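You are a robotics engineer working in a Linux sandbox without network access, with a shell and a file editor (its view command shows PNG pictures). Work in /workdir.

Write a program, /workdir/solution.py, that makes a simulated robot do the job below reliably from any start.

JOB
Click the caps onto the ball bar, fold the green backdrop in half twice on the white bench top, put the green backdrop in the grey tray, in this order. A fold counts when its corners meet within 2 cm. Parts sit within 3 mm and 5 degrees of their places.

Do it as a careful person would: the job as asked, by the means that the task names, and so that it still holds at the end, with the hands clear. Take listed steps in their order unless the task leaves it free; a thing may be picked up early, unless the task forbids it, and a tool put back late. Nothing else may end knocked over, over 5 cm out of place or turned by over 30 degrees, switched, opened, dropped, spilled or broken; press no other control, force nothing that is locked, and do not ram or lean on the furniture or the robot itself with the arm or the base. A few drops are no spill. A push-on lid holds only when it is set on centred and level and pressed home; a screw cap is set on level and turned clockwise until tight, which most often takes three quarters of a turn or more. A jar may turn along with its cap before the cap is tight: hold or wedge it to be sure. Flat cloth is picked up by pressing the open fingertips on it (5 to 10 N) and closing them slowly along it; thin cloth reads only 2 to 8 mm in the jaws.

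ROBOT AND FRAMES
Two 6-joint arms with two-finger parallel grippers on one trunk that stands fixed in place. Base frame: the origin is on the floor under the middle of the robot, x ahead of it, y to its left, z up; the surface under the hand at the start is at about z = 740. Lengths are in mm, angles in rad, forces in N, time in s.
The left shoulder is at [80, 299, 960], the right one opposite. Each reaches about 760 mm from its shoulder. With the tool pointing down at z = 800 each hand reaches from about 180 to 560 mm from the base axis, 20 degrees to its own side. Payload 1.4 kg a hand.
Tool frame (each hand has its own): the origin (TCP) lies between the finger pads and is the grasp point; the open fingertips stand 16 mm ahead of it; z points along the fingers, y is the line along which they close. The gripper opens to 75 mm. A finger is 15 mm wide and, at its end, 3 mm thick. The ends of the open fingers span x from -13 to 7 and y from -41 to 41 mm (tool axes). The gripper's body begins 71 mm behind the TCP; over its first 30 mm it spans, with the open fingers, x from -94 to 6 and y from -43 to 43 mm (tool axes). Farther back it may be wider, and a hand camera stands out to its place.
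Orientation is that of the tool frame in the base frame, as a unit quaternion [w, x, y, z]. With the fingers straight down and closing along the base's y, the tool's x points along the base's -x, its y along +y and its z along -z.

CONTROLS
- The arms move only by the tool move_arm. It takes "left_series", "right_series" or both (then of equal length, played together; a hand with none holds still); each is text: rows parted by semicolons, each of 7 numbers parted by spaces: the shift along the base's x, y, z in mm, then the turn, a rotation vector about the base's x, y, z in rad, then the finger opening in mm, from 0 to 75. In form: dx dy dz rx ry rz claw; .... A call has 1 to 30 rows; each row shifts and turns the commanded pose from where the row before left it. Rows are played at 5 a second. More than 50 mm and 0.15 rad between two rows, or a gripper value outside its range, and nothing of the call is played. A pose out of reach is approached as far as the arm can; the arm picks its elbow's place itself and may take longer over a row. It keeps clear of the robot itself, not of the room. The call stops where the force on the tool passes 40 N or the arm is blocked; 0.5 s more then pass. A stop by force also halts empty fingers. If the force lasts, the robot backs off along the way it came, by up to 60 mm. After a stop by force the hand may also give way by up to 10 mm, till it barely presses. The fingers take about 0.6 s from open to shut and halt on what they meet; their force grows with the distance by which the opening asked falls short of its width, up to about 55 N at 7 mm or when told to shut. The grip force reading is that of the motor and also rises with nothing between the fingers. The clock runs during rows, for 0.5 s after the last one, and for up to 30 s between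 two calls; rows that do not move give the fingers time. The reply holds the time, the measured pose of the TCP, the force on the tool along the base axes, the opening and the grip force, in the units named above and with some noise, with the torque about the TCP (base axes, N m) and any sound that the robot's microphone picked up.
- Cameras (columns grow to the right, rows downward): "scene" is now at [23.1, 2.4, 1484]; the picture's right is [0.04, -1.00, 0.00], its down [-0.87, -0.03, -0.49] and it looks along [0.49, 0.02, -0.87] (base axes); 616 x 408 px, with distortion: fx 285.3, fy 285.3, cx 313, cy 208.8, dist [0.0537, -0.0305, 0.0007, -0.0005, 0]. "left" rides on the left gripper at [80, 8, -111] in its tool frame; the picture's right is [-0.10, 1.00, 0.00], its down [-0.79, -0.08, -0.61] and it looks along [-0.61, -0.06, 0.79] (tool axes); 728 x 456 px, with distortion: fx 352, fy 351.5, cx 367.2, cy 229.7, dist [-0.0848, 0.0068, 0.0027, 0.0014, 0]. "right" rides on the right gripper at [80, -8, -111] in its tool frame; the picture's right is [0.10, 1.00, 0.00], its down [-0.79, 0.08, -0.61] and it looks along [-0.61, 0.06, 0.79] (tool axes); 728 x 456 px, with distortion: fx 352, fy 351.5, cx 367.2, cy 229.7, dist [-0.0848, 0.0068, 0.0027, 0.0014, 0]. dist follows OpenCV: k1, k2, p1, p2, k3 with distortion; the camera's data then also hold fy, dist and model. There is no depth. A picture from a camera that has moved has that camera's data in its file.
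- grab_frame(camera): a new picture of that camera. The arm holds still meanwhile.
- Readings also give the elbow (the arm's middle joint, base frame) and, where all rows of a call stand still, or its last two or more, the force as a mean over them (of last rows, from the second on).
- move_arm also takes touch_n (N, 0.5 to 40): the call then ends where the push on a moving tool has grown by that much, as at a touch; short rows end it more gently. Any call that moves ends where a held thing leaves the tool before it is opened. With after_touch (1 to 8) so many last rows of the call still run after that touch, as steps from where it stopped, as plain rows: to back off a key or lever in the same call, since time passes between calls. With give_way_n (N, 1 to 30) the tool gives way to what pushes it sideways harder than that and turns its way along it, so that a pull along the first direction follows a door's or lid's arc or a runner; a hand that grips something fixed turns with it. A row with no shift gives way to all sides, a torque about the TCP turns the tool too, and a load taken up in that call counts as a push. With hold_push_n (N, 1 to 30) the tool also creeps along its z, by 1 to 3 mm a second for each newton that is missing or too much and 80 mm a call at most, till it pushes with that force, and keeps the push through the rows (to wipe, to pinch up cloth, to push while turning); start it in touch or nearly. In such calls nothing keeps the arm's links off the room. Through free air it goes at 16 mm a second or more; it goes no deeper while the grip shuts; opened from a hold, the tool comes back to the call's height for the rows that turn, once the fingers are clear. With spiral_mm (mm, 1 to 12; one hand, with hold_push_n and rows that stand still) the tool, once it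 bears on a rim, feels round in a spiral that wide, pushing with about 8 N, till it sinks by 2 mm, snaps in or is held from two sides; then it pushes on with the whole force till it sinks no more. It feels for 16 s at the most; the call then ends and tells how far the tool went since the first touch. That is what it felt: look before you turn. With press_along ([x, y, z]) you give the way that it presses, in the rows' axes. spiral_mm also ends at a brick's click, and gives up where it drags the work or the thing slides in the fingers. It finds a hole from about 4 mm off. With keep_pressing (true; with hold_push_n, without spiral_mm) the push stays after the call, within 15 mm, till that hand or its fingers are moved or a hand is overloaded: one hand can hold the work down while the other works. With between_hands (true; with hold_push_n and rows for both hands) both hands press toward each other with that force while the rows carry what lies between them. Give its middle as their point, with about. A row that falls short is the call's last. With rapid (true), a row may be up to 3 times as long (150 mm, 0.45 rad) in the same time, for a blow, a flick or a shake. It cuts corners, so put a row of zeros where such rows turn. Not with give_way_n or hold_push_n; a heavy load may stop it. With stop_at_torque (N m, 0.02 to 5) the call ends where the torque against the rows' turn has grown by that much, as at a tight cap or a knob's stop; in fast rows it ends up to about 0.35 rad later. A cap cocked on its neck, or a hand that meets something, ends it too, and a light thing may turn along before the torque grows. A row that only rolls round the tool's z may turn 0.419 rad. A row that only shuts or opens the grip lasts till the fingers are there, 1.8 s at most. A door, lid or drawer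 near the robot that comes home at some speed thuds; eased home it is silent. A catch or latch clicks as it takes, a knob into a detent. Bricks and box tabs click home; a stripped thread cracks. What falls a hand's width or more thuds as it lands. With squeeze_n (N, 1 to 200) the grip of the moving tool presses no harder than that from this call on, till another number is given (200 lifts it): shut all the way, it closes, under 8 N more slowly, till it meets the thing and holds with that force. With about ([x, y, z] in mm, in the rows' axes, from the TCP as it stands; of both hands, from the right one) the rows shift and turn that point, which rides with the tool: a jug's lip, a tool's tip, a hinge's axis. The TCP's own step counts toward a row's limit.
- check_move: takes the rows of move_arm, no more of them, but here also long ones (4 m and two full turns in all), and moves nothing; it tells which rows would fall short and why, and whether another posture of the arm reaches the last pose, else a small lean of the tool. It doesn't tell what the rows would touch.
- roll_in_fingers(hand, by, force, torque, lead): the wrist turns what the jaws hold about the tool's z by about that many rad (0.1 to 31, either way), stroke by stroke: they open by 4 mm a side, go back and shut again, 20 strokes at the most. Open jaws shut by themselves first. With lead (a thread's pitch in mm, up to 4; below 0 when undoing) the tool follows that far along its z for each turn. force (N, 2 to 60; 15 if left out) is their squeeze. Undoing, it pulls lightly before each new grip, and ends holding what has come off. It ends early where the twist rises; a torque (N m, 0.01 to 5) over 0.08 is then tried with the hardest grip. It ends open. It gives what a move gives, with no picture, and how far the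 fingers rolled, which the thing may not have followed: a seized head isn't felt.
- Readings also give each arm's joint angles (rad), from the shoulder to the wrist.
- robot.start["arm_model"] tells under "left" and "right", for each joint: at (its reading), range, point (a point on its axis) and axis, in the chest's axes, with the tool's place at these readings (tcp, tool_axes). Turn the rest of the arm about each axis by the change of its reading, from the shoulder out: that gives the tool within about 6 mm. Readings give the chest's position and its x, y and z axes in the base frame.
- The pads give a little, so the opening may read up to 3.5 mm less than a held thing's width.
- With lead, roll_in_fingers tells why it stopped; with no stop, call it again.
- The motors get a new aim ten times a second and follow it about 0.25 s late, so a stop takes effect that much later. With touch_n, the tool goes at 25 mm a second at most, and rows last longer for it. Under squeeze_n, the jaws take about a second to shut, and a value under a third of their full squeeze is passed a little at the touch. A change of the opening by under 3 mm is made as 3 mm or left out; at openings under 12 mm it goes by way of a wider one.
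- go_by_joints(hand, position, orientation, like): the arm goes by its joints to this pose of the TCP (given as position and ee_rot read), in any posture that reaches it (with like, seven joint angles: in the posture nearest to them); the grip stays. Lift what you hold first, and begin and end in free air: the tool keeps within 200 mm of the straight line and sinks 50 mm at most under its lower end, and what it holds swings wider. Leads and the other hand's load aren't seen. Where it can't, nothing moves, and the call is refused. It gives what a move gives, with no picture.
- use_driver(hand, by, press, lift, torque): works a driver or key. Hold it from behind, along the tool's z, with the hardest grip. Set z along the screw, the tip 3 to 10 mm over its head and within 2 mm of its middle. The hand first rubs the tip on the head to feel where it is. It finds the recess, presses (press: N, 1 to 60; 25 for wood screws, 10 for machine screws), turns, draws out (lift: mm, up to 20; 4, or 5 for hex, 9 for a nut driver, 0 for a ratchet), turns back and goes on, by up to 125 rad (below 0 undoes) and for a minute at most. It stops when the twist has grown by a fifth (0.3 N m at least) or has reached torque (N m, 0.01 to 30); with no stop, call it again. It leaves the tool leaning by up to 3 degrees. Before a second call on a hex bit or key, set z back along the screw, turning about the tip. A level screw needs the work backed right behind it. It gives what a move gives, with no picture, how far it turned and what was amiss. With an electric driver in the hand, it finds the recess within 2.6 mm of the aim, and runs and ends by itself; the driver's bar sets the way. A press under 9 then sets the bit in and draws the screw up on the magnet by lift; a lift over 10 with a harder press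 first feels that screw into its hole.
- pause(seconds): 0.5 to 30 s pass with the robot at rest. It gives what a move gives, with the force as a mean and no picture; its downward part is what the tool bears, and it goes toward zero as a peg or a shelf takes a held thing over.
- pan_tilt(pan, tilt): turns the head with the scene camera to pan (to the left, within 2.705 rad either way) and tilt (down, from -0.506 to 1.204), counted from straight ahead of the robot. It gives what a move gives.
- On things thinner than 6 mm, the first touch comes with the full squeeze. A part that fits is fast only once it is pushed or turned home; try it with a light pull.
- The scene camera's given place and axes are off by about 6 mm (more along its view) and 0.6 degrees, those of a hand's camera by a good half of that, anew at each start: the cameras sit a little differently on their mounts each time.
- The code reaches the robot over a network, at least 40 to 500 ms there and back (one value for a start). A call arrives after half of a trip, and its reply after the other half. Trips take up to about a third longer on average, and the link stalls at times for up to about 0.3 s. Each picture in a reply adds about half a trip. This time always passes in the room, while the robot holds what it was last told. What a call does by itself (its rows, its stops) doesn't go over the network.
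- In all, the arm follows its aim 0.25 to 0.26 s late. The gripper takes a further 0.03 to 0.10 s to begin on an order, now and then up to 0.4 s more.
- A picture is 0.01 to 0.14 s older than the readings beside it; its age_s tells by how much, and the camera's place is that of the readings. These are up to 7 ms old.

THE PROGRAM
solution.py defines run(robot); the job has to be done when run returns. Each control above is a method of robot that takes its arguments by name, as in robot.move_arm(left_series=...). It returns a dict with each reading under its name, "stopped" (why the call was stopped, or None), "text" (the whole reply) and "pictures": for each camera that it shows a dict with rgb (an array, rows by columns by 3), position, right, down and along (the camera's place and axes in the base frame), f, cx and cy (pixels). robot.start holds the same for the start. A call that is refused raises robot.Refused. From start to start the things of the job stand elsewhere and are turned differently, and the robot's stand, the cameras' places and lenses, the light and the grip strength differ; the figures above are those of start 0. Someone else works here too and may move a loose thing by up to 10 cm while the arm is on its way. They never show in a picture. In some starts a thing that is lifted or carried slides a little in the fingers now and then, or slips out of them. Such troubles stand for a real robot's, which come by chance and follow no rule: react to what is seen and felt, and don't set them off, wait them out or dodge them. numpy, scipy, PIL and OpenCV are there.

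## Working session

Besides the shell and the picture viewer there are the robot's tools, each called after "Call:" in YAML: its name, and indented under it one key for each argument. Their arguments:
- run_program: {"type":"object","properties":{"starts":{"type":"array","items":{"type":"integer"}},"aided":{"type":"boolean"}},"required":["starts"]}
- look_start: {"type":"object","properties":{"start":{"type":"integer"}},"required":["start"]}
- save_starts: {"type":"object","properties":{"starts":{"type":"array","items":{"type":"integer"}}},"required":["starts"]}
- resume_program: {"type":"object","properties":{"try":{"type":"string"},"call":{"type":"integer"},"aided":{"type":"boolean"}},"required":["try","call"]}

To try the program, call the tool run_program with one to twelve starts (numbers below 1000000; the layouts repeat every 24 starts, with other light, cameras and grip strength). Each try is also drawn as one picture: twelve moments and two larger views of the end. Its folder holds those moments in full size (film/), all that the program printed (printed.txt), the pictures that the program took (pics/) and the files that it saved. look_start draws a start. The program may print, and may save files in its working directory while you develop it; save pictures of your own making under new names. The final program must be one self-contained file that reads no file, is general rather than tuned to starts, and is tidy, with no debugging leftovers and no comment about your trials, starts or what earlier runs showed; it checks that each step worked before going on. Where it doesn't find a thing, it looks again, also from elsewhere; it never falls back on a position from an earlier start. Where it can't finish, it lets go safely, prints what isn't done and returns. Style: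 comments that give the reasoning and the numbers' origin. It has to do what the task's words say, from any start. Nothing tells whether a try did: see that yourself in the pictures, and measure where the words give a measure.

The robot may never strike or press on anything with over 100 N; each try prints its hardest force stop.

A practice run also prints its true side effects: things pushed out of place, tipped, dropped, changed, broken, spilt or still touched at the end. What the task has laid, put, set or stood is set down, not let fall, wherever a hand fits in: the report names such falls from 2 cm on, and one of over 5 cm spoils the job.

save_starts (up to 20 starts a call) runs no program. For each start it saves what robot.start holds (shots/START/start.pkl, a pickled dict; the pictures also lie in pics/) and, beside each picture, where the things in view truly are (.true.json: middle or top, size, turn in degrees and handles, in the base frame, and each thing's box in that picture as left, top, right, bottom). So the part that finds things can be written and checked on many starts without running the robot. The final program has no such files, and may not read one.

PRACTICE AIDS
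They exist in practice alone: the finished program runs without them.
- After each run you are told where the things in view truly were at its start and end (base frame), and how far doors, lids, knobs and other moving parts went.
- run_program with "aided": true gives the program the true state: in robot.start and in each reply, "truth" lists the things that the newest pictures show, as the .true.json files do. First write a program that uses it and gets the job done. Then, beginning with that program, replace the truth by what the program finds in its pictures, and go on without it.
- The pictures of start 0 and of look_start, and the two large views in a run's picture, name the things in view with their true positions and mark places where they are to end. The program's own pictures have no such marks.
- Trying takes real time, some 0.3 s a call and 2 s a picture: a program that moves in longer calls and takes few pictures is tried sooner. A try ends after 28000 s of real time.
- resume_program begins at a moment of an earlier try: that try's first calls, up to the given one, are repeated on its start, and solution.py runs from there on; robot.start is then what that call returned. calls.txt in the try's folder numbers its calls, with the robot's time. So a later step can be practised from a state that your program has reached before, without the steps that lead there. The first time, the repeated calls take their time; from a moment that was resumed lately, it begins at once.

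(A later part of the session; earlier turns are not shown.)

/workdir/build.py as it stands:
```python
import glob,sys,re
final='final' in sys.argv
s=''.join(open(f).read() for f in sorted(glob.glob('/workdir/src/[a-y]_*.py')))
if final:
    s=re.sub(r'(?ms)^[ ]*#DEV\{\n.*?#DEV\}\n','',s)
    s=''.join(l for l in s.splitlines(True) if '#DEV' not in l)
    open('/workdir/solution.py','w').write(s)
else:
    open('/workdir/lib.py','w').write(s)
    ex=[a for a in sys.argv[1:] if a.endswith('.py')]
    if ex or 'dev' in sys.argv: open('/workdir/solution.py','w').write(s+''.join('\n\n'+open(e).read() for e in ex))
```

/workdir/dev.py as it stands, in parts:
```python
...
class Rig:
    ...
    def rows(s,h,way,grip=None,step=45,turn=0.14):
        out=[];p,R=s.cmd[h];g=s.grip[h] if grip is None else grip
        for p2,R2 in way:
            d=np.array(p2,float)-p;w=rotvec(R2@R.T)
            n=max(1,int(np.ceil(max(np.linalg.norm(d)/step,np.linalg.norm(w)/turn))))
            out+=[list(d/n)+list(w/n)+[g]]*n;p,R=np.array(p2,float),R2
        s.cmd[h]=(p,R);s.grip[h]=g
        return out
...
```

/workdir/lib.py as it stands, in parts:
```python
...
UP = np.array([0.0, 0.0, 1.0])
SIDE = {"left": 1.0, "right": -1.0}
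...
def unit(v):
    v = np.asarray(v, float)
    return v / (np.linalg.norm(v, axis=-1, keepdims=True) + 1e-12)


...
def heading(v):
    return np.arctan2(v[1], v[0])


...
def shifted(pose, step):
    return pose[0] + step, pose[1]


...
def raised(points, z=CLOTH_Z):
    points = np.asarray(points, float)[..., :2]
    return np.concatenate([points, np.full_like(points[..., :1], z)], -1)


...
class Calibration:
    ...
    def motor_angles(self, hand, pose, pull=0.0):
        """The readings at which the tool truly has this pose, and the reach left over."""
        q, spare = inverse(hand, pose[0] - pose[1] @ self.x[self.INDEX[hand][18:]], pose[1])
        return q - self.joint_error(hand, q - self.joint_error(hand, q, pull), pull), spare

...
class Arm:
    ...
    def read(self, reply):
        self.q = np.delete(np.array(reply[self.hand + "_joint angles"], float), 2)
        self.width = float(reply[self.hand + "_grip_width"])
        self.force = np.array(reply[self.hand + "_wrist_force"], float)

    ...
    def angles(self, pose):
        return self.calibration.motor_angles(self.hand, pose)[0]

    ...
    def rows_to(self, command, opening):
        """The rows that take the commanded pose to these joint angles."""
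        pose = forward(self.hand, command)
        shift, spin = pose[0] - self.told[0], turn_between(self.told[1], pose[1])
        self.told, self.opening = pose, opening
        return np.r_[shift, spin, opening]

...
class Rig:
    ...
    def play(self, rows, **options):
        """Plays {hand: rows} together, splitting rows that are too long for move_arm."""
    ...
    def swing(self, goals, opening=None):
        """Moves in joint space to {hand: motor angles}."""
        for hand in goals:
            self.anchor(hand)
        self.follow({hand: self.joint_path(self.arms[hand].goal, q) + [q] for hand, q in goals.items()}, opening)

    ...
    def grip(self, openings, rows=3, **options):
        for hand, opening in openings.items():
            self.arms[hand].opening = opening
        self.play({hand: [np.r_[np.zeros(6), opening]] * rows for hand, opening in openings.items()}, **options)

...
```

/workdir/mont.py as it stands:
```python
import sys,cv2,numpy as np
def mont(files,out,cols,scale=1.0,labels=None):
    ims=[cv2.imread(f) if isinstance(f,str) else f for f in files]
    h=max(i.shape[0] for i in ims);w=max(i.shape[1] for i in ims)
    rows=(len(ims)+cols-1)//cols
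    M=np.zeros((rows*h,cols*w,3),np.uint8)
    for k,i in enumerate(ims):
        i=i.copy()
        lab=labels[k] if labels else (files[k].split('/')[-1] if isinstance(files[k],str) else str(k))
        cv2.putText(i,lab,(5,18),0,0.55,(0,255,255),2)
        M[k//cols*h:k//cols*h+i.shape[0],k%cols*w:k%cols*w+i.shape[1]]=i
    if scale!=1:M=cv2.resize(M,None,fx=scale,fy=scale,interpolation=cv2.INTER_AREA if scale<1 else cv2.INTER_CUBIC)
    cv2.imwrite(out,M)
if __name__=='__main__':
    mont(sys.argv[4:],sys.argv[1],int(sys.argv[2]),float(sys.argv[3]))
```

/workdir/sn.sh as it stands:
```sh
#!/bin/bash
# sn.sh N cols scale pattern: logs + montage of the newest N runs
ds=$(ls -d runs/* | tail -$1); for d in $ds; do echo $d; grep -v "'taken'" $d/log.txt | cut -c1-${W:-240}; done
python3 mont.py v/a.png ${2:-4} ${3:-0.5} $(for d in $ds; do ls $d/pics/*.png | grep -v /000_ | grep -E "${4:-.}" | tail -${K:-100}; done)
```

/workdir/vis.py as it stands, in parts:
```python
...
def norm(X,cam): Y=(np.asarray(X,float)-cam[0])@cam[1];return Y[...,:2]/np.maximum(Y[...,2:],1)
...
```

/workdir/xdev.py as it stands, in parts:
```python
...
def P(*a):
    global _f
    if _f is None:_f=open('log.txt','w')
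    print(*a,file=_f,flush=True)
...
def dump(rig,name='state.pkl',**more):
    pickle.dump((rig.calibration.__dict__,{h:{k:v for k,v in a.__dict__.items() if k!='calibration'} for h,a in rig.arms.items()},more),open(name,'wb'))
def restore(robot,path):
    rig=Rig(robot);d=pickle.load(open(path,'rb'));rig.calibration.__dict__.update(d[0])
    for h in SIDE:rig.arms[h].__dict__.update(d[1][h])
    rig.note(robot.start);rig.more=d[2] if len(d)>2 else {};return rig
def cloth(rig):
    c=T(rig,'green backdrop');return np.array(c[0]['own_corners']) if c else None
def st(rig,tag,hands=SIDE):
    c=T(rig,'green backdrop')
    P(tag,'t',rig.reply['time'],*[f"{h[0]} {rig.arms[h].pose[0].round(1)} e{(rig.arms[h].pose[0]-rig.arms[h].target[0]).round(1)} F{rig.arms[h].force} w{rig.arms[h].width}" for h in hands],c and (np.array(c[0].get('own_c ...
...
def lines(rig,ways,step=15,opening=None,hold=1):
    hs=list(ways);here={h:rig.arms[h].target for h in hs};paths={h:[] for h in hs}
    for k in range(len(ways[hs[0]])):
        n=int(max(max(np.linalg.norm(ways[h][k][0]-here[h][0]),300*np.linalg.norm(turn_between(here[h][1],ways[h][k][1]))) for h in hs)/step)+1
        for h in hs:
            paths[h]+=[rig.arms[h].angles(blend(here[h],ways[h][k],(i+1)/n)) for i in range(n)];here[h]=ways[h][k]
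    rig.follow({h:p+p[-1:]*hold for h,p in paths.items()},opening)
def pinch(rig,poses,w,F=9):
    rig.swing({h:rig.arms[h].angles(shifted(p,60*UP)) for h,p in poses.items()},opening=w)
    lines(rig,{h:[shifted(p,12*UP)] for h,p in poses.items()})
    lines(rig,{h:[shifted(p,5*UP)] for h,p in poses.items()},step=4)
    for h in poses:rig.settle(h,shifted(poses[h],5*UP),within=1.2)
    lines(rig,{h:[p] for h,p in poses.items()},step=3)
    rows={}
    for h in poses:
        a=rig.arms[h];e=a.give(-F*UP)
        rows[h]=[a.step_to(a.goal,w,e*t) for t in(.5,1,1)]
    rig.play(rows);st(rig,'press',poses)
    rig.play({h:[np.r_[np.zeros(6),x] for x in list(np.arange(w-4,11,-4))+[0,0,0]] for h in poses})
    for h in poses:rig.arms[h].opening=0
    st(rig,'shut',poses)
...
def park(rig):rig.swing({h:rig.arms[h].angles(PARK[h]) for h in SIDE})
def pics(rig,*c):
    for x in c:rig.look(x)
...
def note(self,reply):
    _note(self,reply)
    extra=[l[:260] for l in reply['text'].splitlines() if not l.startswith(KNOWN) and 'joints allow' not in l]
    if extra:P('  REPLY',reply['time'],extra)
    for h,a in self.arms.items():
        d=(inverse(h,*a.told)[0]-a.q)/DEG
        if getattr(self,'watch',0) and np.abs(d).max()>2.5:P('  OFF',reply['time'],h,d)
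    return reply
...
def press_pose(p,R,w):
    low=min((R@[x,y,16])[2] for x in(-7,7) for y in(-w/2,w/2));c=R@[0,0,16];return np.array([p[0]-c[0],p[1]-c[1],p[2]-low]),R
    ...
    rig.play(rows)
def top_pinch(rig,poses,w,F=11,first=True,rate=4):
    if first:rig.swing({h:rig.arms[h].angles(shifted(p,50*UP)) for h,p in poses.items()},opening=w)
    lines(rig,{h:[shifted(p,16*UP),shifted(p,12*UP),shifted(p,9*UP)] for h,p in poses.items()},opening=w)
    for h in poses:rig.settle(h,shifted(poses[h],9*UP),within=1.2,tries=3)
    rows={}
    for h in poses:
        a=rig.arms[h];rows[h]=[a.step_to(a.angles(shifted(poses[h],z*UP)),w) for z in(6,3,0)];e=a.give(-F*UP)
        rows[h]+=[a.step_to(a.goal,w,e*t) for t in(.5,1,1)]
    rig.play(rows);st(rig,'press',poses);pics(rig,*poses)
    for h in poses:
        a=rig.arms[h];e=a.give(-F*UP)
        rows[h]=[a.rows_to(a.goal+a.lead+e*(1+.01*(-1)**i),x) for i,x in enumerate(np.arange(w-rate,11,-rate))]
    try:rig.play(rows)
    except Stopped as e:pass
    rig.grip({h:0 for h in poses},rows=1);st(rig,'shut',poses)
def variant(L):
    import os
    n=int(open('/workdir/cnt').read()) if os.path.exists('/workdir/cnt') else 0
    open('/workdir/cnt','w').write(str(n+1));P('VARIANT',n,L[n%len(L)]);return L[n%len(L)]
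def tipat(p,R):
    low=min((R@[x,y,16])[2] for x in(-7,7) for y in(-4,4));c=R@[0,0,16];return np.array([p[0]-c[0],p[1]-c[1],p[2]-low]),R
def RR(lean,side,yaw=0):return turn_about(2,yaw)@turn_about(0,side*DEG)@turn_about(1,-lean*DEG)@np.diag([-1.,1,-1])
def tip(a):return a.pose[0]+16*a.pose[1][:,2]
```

```bash
cd /workdir && ./sn.sh 1 3 0.5; tail -1 $(ls -d runs/* | tail -1)/calls.txt
```

```text
runs/039_start0
press t 105.9 l [428.4 219.8 755.6] e[-3.7  1.3 -2.5] F[ 2.2 -1.8 15.9] w39.8 r [ 447.2 -131.   760.2] e[-2.7  2.   1.9] F[ 0.4 -0.9 15.9] w40.1 ([[278, 225, 741], [296, -154, 741], [604, -137, 741], [582, 241, 742]], 752.0, 0.98)
shut t 113.8 l [431.8 218.5 755.5] e[-0.3  0.1 -2.6] F[-0.4 -0.1 15.7] w3.1 r [ 446.2 -131.1  759.7] e[-3.7  1.9  1.5] F[ 0.1 -0.6 17.1] w2.7 ([[296, 231, 741], [313, -157, 741], [589, -143, 741], [571, 242, 742]], 759.0, 0.93)
hang t 118.0 l [523.1 232.4 918.5] e[ 0.8 -1.9  1.1] F[-7.9  1.7 -1.4] w2.7 r [ 522.  -106.4  918. ] e[0.5 3.6 1.6] F[-9.5 -4.5 -2.7] w2.7 ([[530, 251, 760], [513, -121, 760], [557, -129, 765], [541, 250, 764]], 913.0, 0.18)
down t 122.9 l [346.2 240.4 758.7] e[-6.6  4.  -3.8] F[1.8 1.4 5. ] w2.7 r [ 350.7 -116.3  760.5] e[-2.9 -3.8 -2.2] F[2.7 0.  3.1] w2.7 ([[495, 258, 741], [503, -130, 741], [504, -129, 742], [495, 255, 743]], 754.0, 0.5)
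end t 132.5 l [330.  440.6 999.4] e[-0.5  0.6 -2.1] F[-4.9 -4.3 -4.2] w29.6 r [ 332.2 -439.2  998.1] e[ 1.5  0.4 -1. ] F[ 2.1  0.8 -1.9] w29.6 ([[495, 258, 741], [503, -130, 741], [504, -129, 742], [496, 255, 743]], 746.0, 0.5)
77 132.6 s grab_frame
```

```bash
cd /workdir && cat > x20.py <<'E'
def run(robot):
    w,F,nl=variant([(60,17,45),(45,17,45),(70,22,45)])
    rig=restore(robot,'/workdir/runs/039_start0/state.pkl');cal=rig.calibration
    C=cloth(rig);r=rig.arms['right'];l=rig.arms['left'];v=unit(C[0]+C[3]-C[1]-C[2]);v[2]=0;u=np.cross(v,UP);yaw=heading(u)
    gf=raised(C.mean(0)-14*u,742);gn=gf-126*u
    poses={'left':press_pose(gf,RR(5,0,yaw),w),'right':press_pose(gn,RR(nl,0,yaw),w)}
    P([cal.motor_angles(h,p)[1] for h,p in poses.items()])
    rig.swing({h:rig.arms[h].angles(shifted(p,np.array([0,100*SIDE[h],50]))) for h,p in poses.items()},opening=w)
    lines(rig,{h:[shifted(p,np.array([0,0,40]))] for h,p in poses.items()},step=25);pics(rig,'left','right','scene')
    top_pinch(rig,poses,w,F,first=False);pics(rig,'left','right');dump(rig,'held.pkl')
    gf=tip(l);gn=tip(r)
    def at(y,z,ls,rs,ll=5,rl=nl):return {'left':tipat(np.array([gf[0],y,741+z]),RR(ll,ls)),'right':tipat(np.array([gn[0]+1,y,741+z]),RR(rl,rs))}
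    def go(*W,step=15):lines(rig,{h:[w[h] for w in W] for h in SIDE},step=step)
    y=gf[1]
    go(at(y,30,0,0),at(y+60,110,-15,5),at(y+110,180,-30,15));rig.note(robot.pause(seconds=.5));st(rig,'hang');pics(rig,'left','right','scene')
    C=cloth(rig);P(np.linalg.norm(C-tip(l),axis=1).round(),np.linalg.norm(C-tip(r),axis=1).round())
    go(at(y+70,150,-30,15),at(y-50,35,-25,20),at(y-80,8,-25,20));st(rig,'down');pics(rig,'left','right')
    rig.grip({h:25 for h in SIDE},rows=1)
    lines(rig,{h:[shifted(rig.arms[h].target,np.array([0,-25,2.])),shifted(rig.arms[h].target,np.array([0,-25,60.]))] for h in SIDE});st(rig,'up');pics(rig,'left')
    lines(rig,{h:[shifted(rig.arms[h].target,np.array([0,100*SIDE[h],40.]))] for h in SIDE})
    park(rig);rig.note(robot.pause(seconds=.5));st(rig,'end',[]);dump(rig);pics(rig,'scene')
E
rm -f cnt; python3 build.py xdev.py x20.py
```

```text
(no output)
```

Call:
resume_program:
  try: "039_start0"
  call: 77
  aided: true

```text
start 0: the program ran to its end; ended at 180 s after 36 calls; force stops 0; side effects: none; picture: runs/040_start0/film.png
truly, at the start (base frame, mm): sphere cap middle [653.0, 451.0, 759.0], turned -31.0 degrees; sphere cap middle [361.0, 394.0, 759.0], turned 169.0 degrees; sphere cap middle [281.0, 362.0, 759.0], turned -144.0 degrees; sphere cap middle [476.0, 379.0, 759.0], turned 149.0 degrees; green backdrop middle [440.0, 44.0, 741.0], its own corners [[278.0, 225.0, 741.0], [296.0, -154.0, 741.0], [604.0, -137.0, 741.0], [582.0, 241.0, 742.0]], 98% lying open; white bench top top [498.0, -295.0, 740.0], turned -90.0 degrees; tray top [412.0, -342.0, 744.0], turned -90.0 degrees; ball bar middle [383.0, 290.0, 771.0], turned -90.0 degrees; grey tray middle [412.0, -342.0, 752.0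], turned -90.0 degrees
truly, at the end (base frame, mm): sphere cap middle [653.0, 451.0, 759.0], turned -31.0 degrees; sphere cap middle [361.0, 394.0, 759.0], turned 169.0 degrees; sphere cap middle [281.0, 362.0, 759.0], turned -144.0 degrees; sphere cap middle [476.0, 379.0, 759.0], turned 149.0 degrees; green backdrop middle [434.0, 41.0, 747.0], its own corners [[511.0, 133.0, 741.0], [493.0, 89.0, 741.0], [512.0, 93.0, 741.0], [511.0, 130.0, 743.0]], 24% lying open; white bench top top [498.0, -295.0, 740.0], turned -90.0 degrees; tray top [412.0, -342.0, 744.0], turned -90.0 degrees; hexagon post middle [351.0, -546.0, 776.0], turned -90.0 degrees; hexagon post middle [409.0, -546.0, 776.0], turned -90.0 degrees; hexagon post middle [351.0, -604.0, 776.0], turned -90.0 degrees; hexagon post middle [467.0, -546.0, 776.0], turned -90.0 degrees; grey tray middle [412.0, -342.0, 752.0], turned -90.0 degrees; ball bar middle [383.0, 290.0, 771.0], turned -90.0 degrees; hexagon post middle [409.0, -604.0, 776.0], turned -90.0 degrees; post holder middle [438.0, -575.0, 747.0], turned -90.0 degrees; hexagon post middle [467.0, -604.0, 776.0], turned -90.0 degrees
```

```bash
cd /workdir && ./sn.sh 1 4 0.55
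```

```text
runs/040_start0
VARIANT 0 (60, 17, 45)
[np.float64(27.902622609997934), np.float64(157.72081882214457)]
press t 149.0 l [482.2  64.2 757.1] e[-2.6 -0.1 -2.8] F[ 5.  -0.2 19. ] w59.5 r [344.2  59.8 758.4] e[-5.6  0.2 -1. ] F[-1.3  1.1 20.5] w59.5 ([[495, 258, 741], [504, -128, 741], [506, -126, 742], [496, 255, 743]], 747.0, 0.51)
  REPLY 152.6 ['stopped in row 12 (right hand): the held thing left the tool; the commanded pose is now the measured one']
shut t 158.1 l [479.2  62.1 761.9] e[-1.8  0.9  1.9] F[-0.9  0.8  1.5] w4.1 r [350.7  61.8 762.6] e[0.6 0.4 0.9] F[1.  0.5 1.1] w3.7 ([[500, 226, 741], [493, -107, 741], [495, -105, 742], [500, 224, 743]], 770.0, 0.43)
hang t 163.4 l [475.7 181.2 924.3] e[ -3.5   2.1 -11.7] F[ 0.5 -0.7 -3.7] w4.1 r [352.  165.1 927.2] e[ -2.2  -2.9 -11.9] F[-1.4 -7.8 -3.1] w3.7 ([[495, 171, 742], [486, 135, 741], [504, 153, 748], [495, 177, 746]], 932.0, 0.08)
[169. 174. 166. 165.] [218. 216. 220. 215.]
down t 168.3 l [476.7 -12.5 770.4] e[-3.7 -1.7  2.4] F[-10.5   6.3   3.9] w4.1 r [349.  -20.8 765.3] e[-2.5 -0.1 -1.2] F[0.  1.4 5.4] w3.7 ([[502, 140, 741], [485, 97, 741], [503, 100, 741], [501, 138, 743]], 773.0, 0.22)
up t 171.5 l [477.4 -37.9 813.8] e[ -3.7  -2.9 -13. ] F[-1.9  1.8 -3.2] w25.2 r [349.4 -47.  823.2] e[-1.2 -2.  -2.6] F[-1.3  0.8 -3.8] w24.8 ([[511, 133, 741], [493, 89, 741], [512, 93, 741], [511, 130, 743]], 769.0, 0.24)
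end t 180.2 ([[511, 133, 741], [493, 89, 741], [512, 93, 741], [511, 130, 743]], 769.0, 0.24)
```

View /workdir/v/a.png

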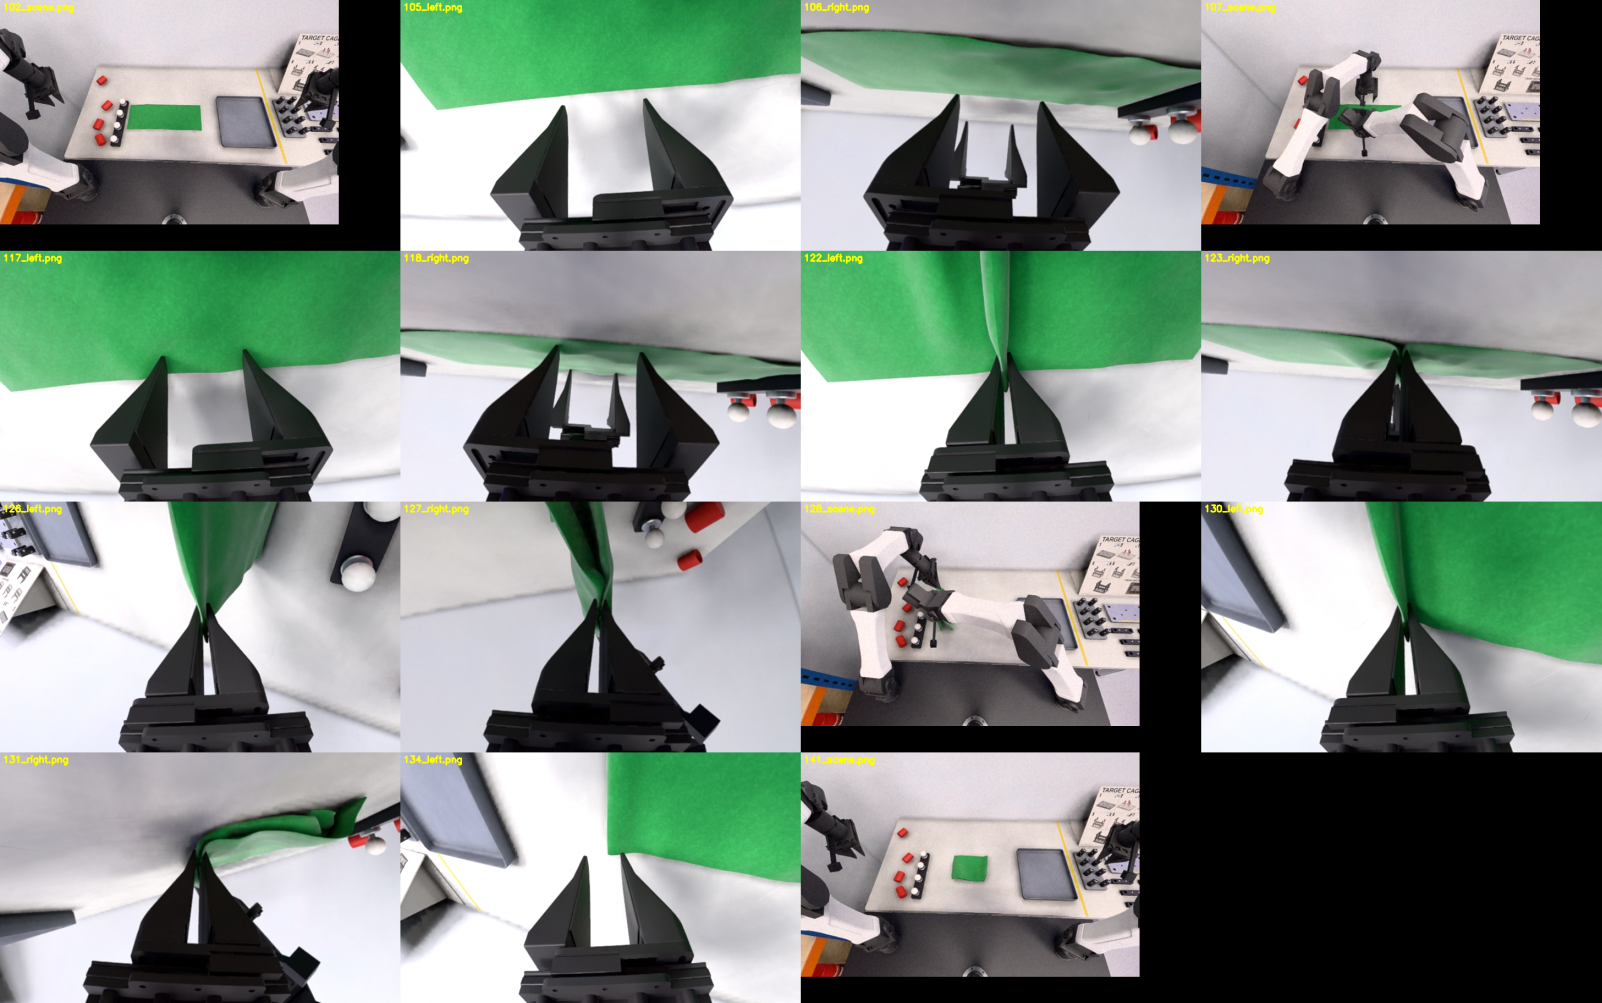

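```bash
cd /workdir
python3 - <<'E'
s=open('/workdir/xdev.py').read()
old=s[s.index("        rows[h]=[a.rows_to(a.goal+a.lead+e*(1+.01*(-1)**i),x) for i,x in enumerate(np.arange(w-rate,11,-rate))]"):s.index("def variant")]
new='''        rows[h]=[a.rows_to(a.goal+a.lead+e*(1+.01*(-1)**i),x) for i,x in enumerate(np.linspace(w,23,int((w-23)/rate)+1)[1:])]
    try:rig.play(rows)
    except Stopped as e:pass
    rig.play({h:[np.r_[np.zeros(6),x] for x in(19,15,0)] for h in poses})
    for h in poses:rig.arms[h].opening=0
    st(rig,'shut',poses)
'''
s=s.replace(old,new).replace("rig.play(rows);st(rig,'press',poses);pics(rig,*poses)","rig.play(rows);st(rig,'press',poses)")
open('/workdir/xdev.py','w').write(s)
E
cat > x20.py <<'E'
def run(robot):
    w,F,nl=variant([(60,17,45),(45,17,45),(70,22,45)])
    rig=restore(robot,'/workdir/runs/039_start0/state.pkl');cal=rig.calibration
    C=cloth(rig);r=rig.arms['right'];l=rig.arms['left'];v=unit(C[0]+C[3]-C[1]-C[2]);v[2]=0;u=np.cross(v,UP);yaw=heading(u)
    gf=raised(C.mean(0)-14*u,742);gn=gf-124*u
    poses={'left':press_pose(gf,RR(5,0,yaw),w),'right':press_pose(gn,RR(nl,0,yaw),w)}
    rig.swing({h:rig.arms[h].angles(shifted(p,np.array([0,100*SIDE[h],50]))) for h,p in poses.items()},opening=w)
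    lines(rig,{h:[shifted(p,np.array([0,0,40]))] for h,p in poses.items()},step=25)
    top_pinch(rig,poses,w,F,first=False);dump(rig,'held.pkl')
    gf=tip(l);gn=tip(r);L=193-w/2+4
    def at(y,z,ls,rs,ll=5,rl=nl):return {'left':tipat(np.array([gf[0],y,741+z]),RR(ll,ls)),'right':tipat(np.array([gn[0]+1,y,741+z]),RR(rl,rs))}
    def go(*W,step=15):lines(rig,{h:[w[h] for w in W] for h in SIDE},step=step)
    y=gf[1];yh=205
    go(at(y,30,0,0),at(y+70,110,-15,5),at(yh,L+25,-30,15),step=12);rig.note(robot.pause(seconds=1));st(rig,'hang');pics(rig,'right')
    C=cloth(rig);P(np.linalg.norm(C-tip(l),axis=1).round(),np.linalg.norm(C-tip(r),axis=1).round())
    go(at(yh-10,L+8,-30,15),at(yh-100,L-22,-30,15),step=10);st(rig,'comb');pics(rig,'right')
    go(at(yh-100-L+50,28,-25,20),at(yh-100-L+25,8,-25,20));st(rig,'down');pics(rig,'right')
    rig.grip({h:25 for h in SIDE},rows=1)
    lines(rig,{h:[shifted(rig.arms[h].target,np.array([0,-25,10.])),shifted(rig.arms[h].target,np.array([0,-25,60.]))] for h in SIDE});st(rig,'up',[]);pics(rig,'left')
    lines(rig,{h:[shifted(rig.arms[h].target,np.array([0,100*SIDE[h],40.]))] for h in SIDE})
    park(rig);rig.note(robot.pause(seconds=.5));st(rig,'end',[]);dump(rig);pics(rig,'scene')
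E
rm -f cnt; python3 build.py xdev.py x20.py
```

```text
(no output)
```

Call:
resume_program:
  try: "039_start0"
  call: 77
  aided: true

```text
start 0: the program ran to its end; ended at 177 s after 24 calls; force stops 0; side effects: none; picture: runs/041_start0/film.png
truly, at the start (base frame, mm): sphere cap middle [653.0, 451.0, 759.0], turned -31.0 degrees; sphere cap middle [361.0, 394.0, 759.0], turned 169.0 degrees; sphere cap middle [281.0, 362.0, 759.0], turned -144.0 degrees; sphere cap middle [476.0, 379.0, 759.0], turned 149.0 degrees; green backdrop middle [440.0, 44.0, 741.0], its own corners [[278.0, 225.0, 741.0], [296.0, -154.0, 741.0], [604.0, -137.0, 741.0], [582.0, 241.0, 742.0]], 98% lying open; white bench top top [498.0, -295.0, 740.0], turned -90.0 degrees; tray top [412.0, -342.0, 744.0], turned -90.0 degrees; ball bar middle [383.0, 290.0, 771.0], turned -90.0 degrees; grey tray middle [412.0, -342.0, 752.0], turned -90.0 degrees
truly, at the end (base frame, mm): sphere cap middle [653.0, 451.0, 759.0], turned -31.0 degrees; sphere cap middle [361.0, 394.0, 759.0], turned 169.0 degrees; sphere cap middle [281.0, 362.0, 759.0], turned -144.0 degrees; sphere cap middle [476.0, 379.0, 759.0], turned 149.0 degrees; green backdrop middle [426.0, 35.0, 744.0], its own corners [[498.0, 129.0, 743.0], [484.0, 140.0, 741.0], [510.0, 109.0, 741.0], [495.0, 129.0, 746.0]], 26% lying open; white bench top top [498.0, -295.0, 740.0], turned -90.0 degrees; tray top [412.0, -342.0, 744.0], turned -90.0 degrees; hexagon post middle [351.0, -546.0, 776.0], turned -90.0 degrees; hexagon post middle [409.0, -546.0, 776.0], turned -90.0 degrees; hexagon post middle [351.0, -604.0, 776.0], turned -90.0 degrees; hexagon post middle [467.0,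 -546.0, 776.0], turned -90.0 degrees; grey tray middle [412.0, -342.0, 752.0], turned -90.0 degrees; ball bar middle [383.0, 290.0, 771.0], turned -90.0 degrees; hexagon post middle [409.0, -604.0, 776.0], turned -90.0 degrees; post holder middle [438.0, -575.0, 747.0], turned -90.0 degrees; hexagon post middle [467.0, -604.0, 776.0], turned -90.0 degrees
```

Call:
resume_program:
  try: "039_start0"
  call: 77
  aided: true

```text
start 0: the program ran to its end; ended at 179 s after 28 calls; force stops 0; side effects: none; picture: runs/042_start0/film.png
truly, at the start (base frame, mm): sphere cap middle [653.0, 451.0, 759.0], turned -31.0 degrees; sphere cap middle [361.0, 394.0, 759.0], turned 169.0 degrees; sphere cap middle [281.0, 362.0, 759.0], turned -144.0 degrees; sphere cap middle [476.0, 379.0, 759.0], turned 149.0 degrees; green backdrop middle [440.0, 44.0, 741.0], its own corners [[278.0, 225.0, 741.0], [296.0, -154.0, 741.0], [604.0, -137.0, 741.0], [582.0, 241.0, 742.0]], 98% lying open; white bench top top [498.0, -295.0, 740.0], turned -90.0 degrees; tray top [412.0, -342.0, 744.0], turned -90.0 degrees; ball bar middle [383.0, 290.0, 771.0], turned -90.0 degrees; grey tray middle [412.0, -342.0, 752.0], turned -90.0 degrees
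truly, at the end (base frame, mm): sphere cap middle [653.0, 451.0, 759.0], turned -31.0 degrees; sphere cap middle [361.0, 394.0, 759.0], turned 169.0 degrees; sphere cap middle [281.0, 362.0, 759.0], turned -144.0 degrees; sphere cap middle [476.0, 379.0, 759.0], turned 149.0 degrees; green backdrop middle [435.0, 37.0, 744.0], its own corners [[507.0, 131.0, 743.0], [505.0, 131.0, 742.0], [522.0, 114.0, 741.0], [505.0, 129.0, 747.0]], 26% lying open; white bench top top [498.0, -295.0, 740.0], turned -90.0 degrees; tray top [412.0, -342.0, 744.0], turned -90.0 degrees; hexagon post middle [351.0, -546.0, 776.0], turned -90.0 degrees; hexagon post middle [409.0, -546.0, 776.0], turned -90.0 degrees; hexagon post middle [351.0, -604.0, 776.0], turned -90.0 degrees; hexagon post middle [467.0, -546.0, 776.0], turned -90.0 degrees; grey tray middle [412.0, -342.0, 752.0], turned -90.0 degrees; ball bar middle [383.0, 290.0, 771.0], turned -90.0 degrees; hexagon post middle [409.0, -604.0, 776.0], turned -90.0 degrees; post holder middle [438.0, -575.0, 747.0], turned -90.0 degrees; hexagon post middle [467.0, -604.0, 776.0], turned -90.0 degrees
```

```bash
cd /workdir && K=5 ./sn.sh 2 5 0.45
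```

```text
runs/041_start0
VARIANT 0 (60, 17, 45)
press t 146.7 l [482.1  63.5 756.7] e[-2.5 -0.7 -3.2] F[ 5.9 -1.3 20.3] w59.5 r [345.4  58.5 758. ] e[-3.6 -3.3 -1.5] F[-2.9  0.5 22.3] w59.5 ([[495, 258, 741], [503, -130, 741], [505, -128, 742], [496, 255, 743]], 746.0, 0.5)
shut t 151.7 l [481.5  62.7 756.4] e[-3.1 -1.5 -3.5] F[-3.3  2.5 20.3] w3.7 r [348.7  58.1 757.2] e[-0.4 -3.7 -2.2] F[-1.8  1.7 21. ] w3.1 ([[501, 227, 741], [498, -108, 741], [501, -102, 742], [501, 225, 743]], 770.0, 0.43)
hang t 159.0 l [479.4 215.6 943.7] e[-2.4  3.5 -7.2] F[-9.5 -1.5 -4.1] w3.7 r [355.8 195.5 947.1] e[ 3.7 -5.5 -4.1] F[ -2.5 -10.7  -3.7] w3.1 ([[503, 214, 761], [487, 212, 746], [510, 189, 768], [501, 218, 765]], 952.0, 0.06)
[170. 184. 165. 166.] [222. 225. 221. 218.]
comb t 162.5 l [474.6 114.5 902.7] e[-6.8  0.6 -1. ] F[-1.1  0.8  1.9] w3.7 r [349.9  99.6 892.7] e[ 1.5 -3.  -9.1] F[ 4.2  8.9 -0.5] w3.1 ([[514, 148, 741], [503, 160, 741], [522, 125, 741], [512, 148, 744]], 911.0, 0.1)
down t 166.4 l [477.8 -29.4 771.3] e[-5.   0.4  3.2] F[-9.9  7.   3.1] w3.7 r [348.9 -40.9 766. ] e[-0.5 -1.1 -0.5] F[0.8 1.8 5. ] w3.1 ([[499, 127, 742], [485, 138, 741], [511, 107, 741], [497, 127, 746]], 776.0, 0.24)
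up t 169.4 ([[498, 129, 743], [484, 140, 741], [510, 109, 741], [495, 129, 746]], 763.0, 0.26)
end t 176.5 ([[498, 129, 743], [484, 140, 741], [510, 109, 741], [495, 129, 746]], 763.0, 0.26)
runs/042_start0
VARIANT 1 (45, 17, 45)
press t 148.7 l [482.4  64.9 757.2] e[-2.4  0.5 -2.7] F[ 2.1  0.2 19.1] w44.5 r [344.5  57.9 758.4] e[-4.5 -3.9 -1. ] F[-3.2  0.1 22.1] w44.5 ([[495, 257, 741], [505, -126, 741], [506, -124, 742], [496, 255, 743]], 746.0, 0.5)
  REPLY 150.6 ['stopped in row 5 (left hand): the held thing left the tool; the commanded pose is now the measured one']
shut t 152.6 l [481.   60.5 761.8] e[-0.   0.   1.6] F[-11.5   6.5   1.4] w2.4 r [352.1  57.9 762.5] e[ 0.4 -0.   0.3] F[0.3 1.2 1.5] w2.4 ([[498, 240, 741], [509, -112, 741], [512, -106, 742], [499, 236, 743]], 764.0, 0.47)
hang t 159.6 l [481.  215.7 951.9] e[-0.2  3.6 -6.5] F[-10.7  -0.7  -2.7] w2.4 r [353.6 194.8 954. ] e[-2.1 -6.1 -4.7] F[ -4.4 -13.2  -4.3] w2.4 ([[503, 223, 756], [506, 223, 756], [523, 207, 771], [505, 225, 763]], 949.0, 0.06)
[184. 184. 172. 177.] [234. 236. 234. 230.]
comb t 163.1 l [476.8 115.  905.4] e[-3.9  1.1 -5.8] F[-0.2  1.1  3.1] w2.4 r [347.8  96.2 894. ] e[ -4.2  -6.5 -15.3] F[ 3.6  8.9 -0.7] w2.4 ([[515, 169, 742], [517, 163, 741], [531, 143, 741], [514, 169, 744]], 901.0, 0.13)
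down t 167.0 l [481.8 -37.1 770.4] e[-0.4  0.2  2.3] F[-10.8   8.1   2.7] w2.4 r [350.  -47.7 763.9] e[-3.  -0.4 -2.6] F[-0.3  1.6  5.1] w2.4 ([[506, 131, 743], [504, 130, 742], [520, 113, 741], [503, 130, 747]], 763.0, 0.26)
up t 170.0 ([[507, 131, 743], [505, 131, 742], [522, 114, 741], [505, 129, 747]], 761.0, 0.26)
end t 179.1 ([[507, 131, 743], [505, 131, 742], [522, 114, 741], [505, 129, 747]], 761.0, 0.26)
```

View /workdir/v/a.png

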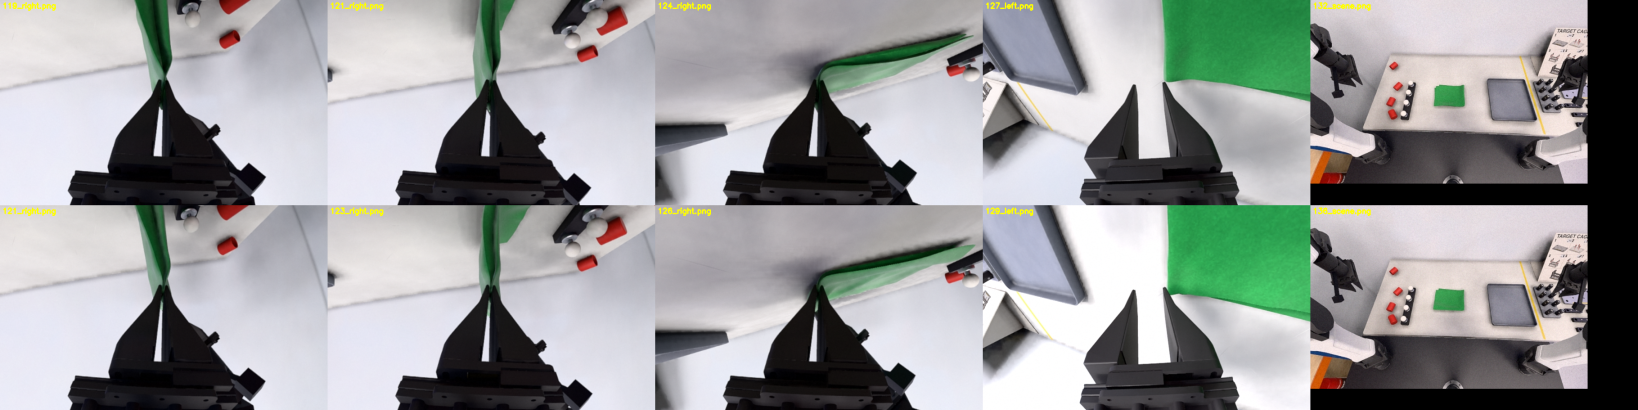

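```bash
cd /workdir
python3 - <<'E'
s=open('/workdir/xdev.py').read()
s=s.replace("def top_pinch(rig,poses,w,F=11,first=True,rate=4):","def top_pinch(rig,poses,w,F=11,first=True,rate=4,end=None):")
s=s.replace("""    rig.play({h:[np.r_[np.zeros(6),x] for x in(19,15,0)] for h in poses})
    for h in poses:rig.arms[h].opening=0
    st(rig,'shut',poses)""","""    end=end or {h:0 for h in poses}
    rig.play({h:[np.r_[np.zeros(6),x] for x in(19,15,end[h])] for h in poses})
    for h in poses:rig.arms[h].opening=end[h]
    st(rig,'shut',poses)""")
s=s.replace("np.linspace(w,23,int((w-23)/rate)+1)[1:]","np.linspace(w,27,int((w-27)/rate)+1)[1:]").replace("for x in(19,15,end[h])","for x in(23,19,15,end[h])")
open('/workdir/xdev.py','w').write(s)
E
cat > x20.py <<'E'
def run(robot):
    w,F,m,end=variant([(75,24,14,0),(75,24,14,4.5),(60,24,7,4),(68,24,7,0),(75,12,7,0),(52,24,7,0)]);nl=45
    rig=restore(robot,'/workdir/runs/039_start0/state.pkl');cal=rig.calibration
    C=cloth(rig);r=rig.arms['right'];l=rig.arms['left'];v=unit(C[0]+C[3]-C[1]-C[2]);v[2]=0;u=np.cross(v,UP);yaw=heading(u)
    gf=raised(C.mean(0)-(m-3)*u,742);gn=raised(C.mean(0)-134*u,742)
    poses={'left':press_pose(gf,RR(5,0,yaw),w),'right':press_pose(gn,RR(nl,0,yaw),w)}
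    rig.swing({h:rig.arms[h].angles(shifted(p,np.array([0,100*SIDE[h],50]))) for h,p in poses.items()},opening=w)
    lines(rig,{h:[shifted(p,np.array([0,0,40]))] for h,p in poses.items()},step=25)
    top_pinch(rig,poses,w,F,first=False,end={'left':end,'right':0});dump(rig,'held.pkl');pics(rig,'left')
    gf=tip(l);gn=tip(r);L=193-w/2+4
    def at(y,z,ls,rs,ll=5,rl=nl):return {'left':tipat(np.array([gf[0],y,741+z]),RR(ll,ls)),'right':tipat(np.array([gn[0]+1,y,741+z]),RR(rl,rs))}
    def go(*W,step=15):lines(rig,{h:[w[h] for w in W] for h in SIDE},step=step)
    def ln(t):rig.note(robot.pause(seconds=1));C=cloth(rig);P(t,np.linalg.norm(C-tip(l),axis=1).round(),np.linalg.norm(C-tip(r),axis=1).round(),C[:,2].min())
    y=gf[1];yh=205
    go(at(y,30,0,0),at(y,L+25,-30,15),step=12);ln('hang');pics(rig,'left')
    go(at(yh,L+25,-30,15),step=10);ln('hang2')
    go(at(yh-10,L+8,-30,15),at(yh-100,L-22,-30,15),step=10)
    go(at(yh-100-L+50,28,-25,20),at(yh-100-L+25,8,-25,20))
    rig.grip({h:25 for h in SIDE},rows=1)
    lines(rig,{h:[shifted(rig.arms[h].target,np.array([0,-25,10.])),shifted(rig.arms[h].target,np.array([0,-25,60.]))] for h in SIDE});st(rig,'up',[]);pics(rig,'left')
    C=cloth(rig)[:,:2];P('WORST',np.linalg.norm(C-C[:,None],axis=2).max().round())
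E
rm -f cnt; python3 build.py xdev.py x20.py
```

```text
(no output)
```

Call:
resume_program:
  try: "039_start0"
  call: 77
  aided: true

```text
start 0: the program crashed; ended at 151 s after 10 calls; force stops 0; side effects: bd cloth is still touched; picture: runs/043_start0/film.png
truly, at the start (base frame, mm): sphere cap middle [653.0, 451.0, 759.0], turned -31.0 degrees; sphere cap middle [361.0, 394.0, 759.0], turned 169.0 degrees; sphere cap middle [281.0, 362.0, 759.0], turned -144.0 degrees; sphere cap middle [476.0, 379.0, 759.0], turned 149.0 degrees; green backdrop middle [440.0, 44.0, 741.0], its own corners [[278.0, 225.0, 741.0], [296.0, -154.0, 741.0], [604.0, -137.0, 741.0], [582.0, 241.0, 742.0]], 98% lying open; white bench top top [498.0, -295.0, 740.0], turned -90.0 degrees; tray top [412.0, -342.0, 744.0], turned -90.0 degrees; ball bar middle [383.0, 290.0, 771.0], turned -90.0 degrees; grey tray middle [412.0, -342.0, 752.0], turned -90.0 degrees
truly, at the end (base frame, mm): sphere cap middle [653.0, 451.0, 759.0], turned -31.0 degrees; sphere cap middle [361.0, 394.0, 759.0], turned 169.0 degrees; sphere cap middle [476.0, 379.0, 759.0], turned 149.0 degrees; green backdrop middle [428.0, 64.0, 743.0], its own corners [[501.0, 229.0, 741.0], [497.0, -105.0, 741.0], [498.0, -103.0, 742.0], [501.0, 227.0, 743.0]], 44% lying open; ball bar middle [383.0, 290.0, 771.0], turned -90.0 degrees; grey tray middle [412.0, -342.0, 752.0], turned -90.0 degrees
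Traceback (most recent call last):
  File "solution.py", line 1031, in run
    top_pinch(rig,poses,w,F,first=False,end={'left':end,'right':0});dump(rig,'held.pkl');pics(rig,'left')
    ~~~~~~~~~^^^^^^^^^^^^^^^^^^^^^^^^^^^^^^^^^^^^^^^^^^^^^^^^^^^^^^
  File "solution.py", line 1010, in top_pinch
    rig.play({h:[np.r_[np.zeros(6),x] for x in(23,19,15,end[h])] for h in poses})
    ~~~~~~~~^^^^^^^^^^^^^^^^^^^^^^^^^^^^^^^^^^^^^^^^^^^^^^^^^^^^^^^^^^^^^^^^^^^^^
  File "solution.py", line 747, in play
    raise Stopped(self.reply["stopped"] or "a pose was out of reach")
<run_path>.Stopped: stopped in row 1 (right hand): the held thing left the tool; the commanded pose is now the measured one
```

Call:
resume_program:
  try: "039_start0"
  call: 77
  aided: true

```text
start 0: the program crashed; ended at 156 s after 14 calls; force stops 0; side effects: bd cloth is still touched; picture: runs/044_start0/film.png
truly, at the start (base frame, mm): sphere cap middle [653.0, 451.0, 759.0], turned -31.0 degrees; sphere cap middle [361.0, 394.0, 759.0], turned 169.0 degrees; sphere cap middle [281.0, 362.0, 759.0], turned -144.0 degrees; sphere cap middle [476.0, 379.0, 759.0], turned 149.0 degrees; green backdrop middle [440.0, 44.0, 741.0], its own corners [[278.0, 225.0, 741.0], [296.0, -154.0, 741.0], [604.0, -137.0, 741.0], [582.0, 241.0, 742.0]], 98% lying open; white bench top top [498.0, -295.0, 740.0], turned -90.0 degrees; tray top [412.0, -342.0, 744.0], turned -90.0 degrees; ball bar middle [383.0, 290.0, 771.0], turned -90.0 degrees; grey tray middle [412.0, -342.0, 752.0], turned -90.0 degrees
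truly, at the end (base frame, mm): sphere cap middle [653.0, 451.0, 759.0], turned -31.0 degrees; sphere cap middle [361.0, 394.0, 759.0], turned 169.0 degrees; sphere cap middle [476.0, 379.0, 759.0], turned 149.0 degrees; green backdrop middle [420.0, 61.0, 746.0], its own corners [[494.0, 223.0, 741.0], [482.0, -106.0, 741.0], [483.0, -104.0, 742.0], [494.0, 220.0, 743.0]], 43% lying open; ball bar middle [383.0, 290.0, 771.0], turned -90.0 degrees; grey tray middle [412.0, -342.0, 752.0], turned -90.0 degrees
Traceback (most recent call last):
  File "solution.py", line 1037, in run
    go(at(y,30,0,0),at(y,L+25,-30,15),step=12);ln('hang');pics(rig,'left')
    ~~^^^^^^^^^^^^^^^^^^^^^^^^^^^^^^^^^^^^^^^^
  File "solution.py", line 1034, in go
    def go(*W,step=15):lines(rig,{h:[w[h] for w in W] for h in SIDE},step=step)
                       ~~~~~^^^^^^^^^^^^^^^^^^^^^^^^^^^^^^^^^^^^^^^^^^^^^^^^^^^
  File "solution.py", line 884, in lines
    rig.follow({h:p+p[-1:]*hold for h,p in paths.items()},opening)
    ~~~~~~~~~~^^^^^^^^^^^^^^^^^^^^^^^^^^^^^^^^^^^^^^^^^^^^^^^^^^^^
  File "solution.py", line 765, in follow
    self.play({hand: [self.arms[hand].step_to(q, self.arms[hand].opening if opening is None else opening)
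    ~~~~~~~~~^^^^^^^^^^^^^^^^^^^^^^^^^^^^^^^^^^^^^^^^^^^^^^^^^^^^^^^^^^^^^^^^^^^^^^^^^^^^^^^^^^^^^^^^^^^^
  File "solution.py", line 747, in play
    raise Stopped(self.reply["stopped"] or "a pose was out of reach")
<run_path>.Stopped: stopped in row 4 (left hand): the held thing left the tool; the commanded pose is now the measured one
```

Call:
resume_program:
  try: "039_start0"
  call: 77
  aided: true

```text
start 0: the program crashed; ended at 154 s after 12 calls; force stops 0; side effects: bd cloth is still touched; picture: runs/045_start0/film.png
truly, at the start (base frame, mm): sphere cap middle [653.0, 451.0, 759.0], turned -31.0 degrees; sphere cap middle [361.0, 394.0, 759.0], turned 169.0 degrees; sphere cap middle [281.0, 362.0, 759.0], turned -144.0 degrees; sphere cap middle [476.0, 379.0, 759.0], turned 149.0 degrees; green backdrop middle [440.0, 44.0, 741.0], its own corners [[278.0, 225.0, 741.0], [296.0, -154.0, 741.0], [604.0, -137.0, 741.0], [582.0, 241.0, 742.0]], 98% lying open; white bench top top [498.0, -295.0, 740.0], turned -90.0 degrees; tray top [412.0, -342.0, 744.0], turned -90.0 degrees; ball bar middle [383.0, 290.0, 771.0], turned -90.0 degrees; grey tray middle [412.0, -342.0, 752.0], turned -90.0 degrees
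truly, at the end (base frame, mm): sphere cap middle [653.0, 451.0, 759.0], turned -31.0 degrees; sphere cap middle [361.0, 394.0, 759.0], turned 169.0 degrees; sphere cap middle [476.0, 379.0, 759.0], turned 149.0 degrees; green backdrop middle [428.0, 62.0, 743.0], its own corners [[501.0, 227.0, 741.0], [496.0, -108.0, 741.0], [498.0, -105.0, 742.0], [501.0, 224.0, 743.0]], 43% lying open; ball bar middle [383.0, 290.0, 771.0], turned -90.0 degrees; grey tray middle [412.0, -342.0, 752.0], turned -90.0 degrees
Traceback (most recent call last):
  File "solution.py", line 1031, in run
    top_pinch(rig,poses,w,F,first=False,end={'left':end,'right':0});dump(rig,'held.pkl');pics(rig,'left')
    ~~~~~~~~~^^^^^^^^^^^^^^^^^^^^^^^^^^^^^^^^^^^^^^^^^^^^^^^^^^^^^^
  File "solution.py", line 1010, in top_pinch
    rig.play({h:[np.r_[np.zeros(6),x] for x in(23,19,15,end[h])] for h in poses})
    ~~~~~~~~^^^^^^^^^^^^^^^^^^^^^^^^^^^^^^^^^^^^^^^^^^^^^^^^^^^^^^^^^^^^^^^^^^^^^
  File "solution.py", line 747, in play
    raise Stopped(self.reply["stopped"] or "a pose was out of reach")
<run_path>.Stopped: stopped in row 4 (left hand): the held thing left the tool; the commanded pose is now the measured one
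```

```bash
cd /workdir && K=3 ./sn.sh 3 3 0.6 left
```

```text
runs/043_start0
VARIANT 0 (75, 24, 14, 0)
press t 146.9 l [481.3  65.7 754.5] e[-6.7  0.8 -5.4] F[-1.5  2.5 26.3] w74.8 r [346.7  57.2 751.6] e[-6.3 -4.1 -7.7] F[-5.2 -4.1 26.9] w74.5 ([[496, 257, 741], [504, -130, 741], [505, -128, 742], [496, 254, 743]], 748.0, 0.5)
  REPLY 151.0 ['stopped in row 1 (right hand): the held thing left the tool; the commanded pose is now the measured one']
runs/044_start0
VARIANT 1 (75, 24, 14, 4.5)
press t 148.8 l [481.8  64.6 753. ] e[-6.   0.2 -6.9] F[ 1.8  0.1 26.3] w74.8 r [347.3  56.5 751.7] e[-8.7 -2.8 -7.7] F[-1.4 -1.4 25.6] w74.5 ([[495, 258, 741], [504, -128, 741], [506, -126, 742], [496, 255, 743]], 747.0, 0.5)
  REPLY 152.1 ['stopped in row 12 (left hand): the held thing left the tool; the commanded pose is now the measured one']
shut t 153.9 l [483.3  62.  760.9] e[-0.  0.  1.] F[0.4 0.1 3.4] w5.1 r [353.8  63.5 762.2] e[-0.4  0.9  0.6] F[ 0.1 -2.4  3. ] w3.4 ([[502, 225, 741], [479, -105, 741], [480, -103, 742], [502, 222, 743]], 771.0, 0.42)
  REPLY 155.6 ['stopped in row 4 (left hand): the held thing left the tool; the commanded pose is now the measured one']
runs/045_start0
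VARIANT 2 (60, 24, 7, 4)
press t 148.8 l [487.6  66.6 753.6] e[-7.1  2.1 -6.3] F[ 2.2 -0.1 25.9] w59.5 r [346.8  55.3 751.6] e[-9.  -4.4 -7.8] F[-1.3 -0.1 25.9] w59.5 ([[495, 258, 741], [504, -130, 741], [505, -128, 742], [496, 255, 743]], 749.0, 0.51)
  REPLY 151.4 ['stopped in row 8 (left hand): the held thing left the tool; the commanded pose is now the measured one']
  REPLY 154.0 ['stopped in row 4 (left hand): the held thing left the tool; the commanded pose is now the measured one']
```

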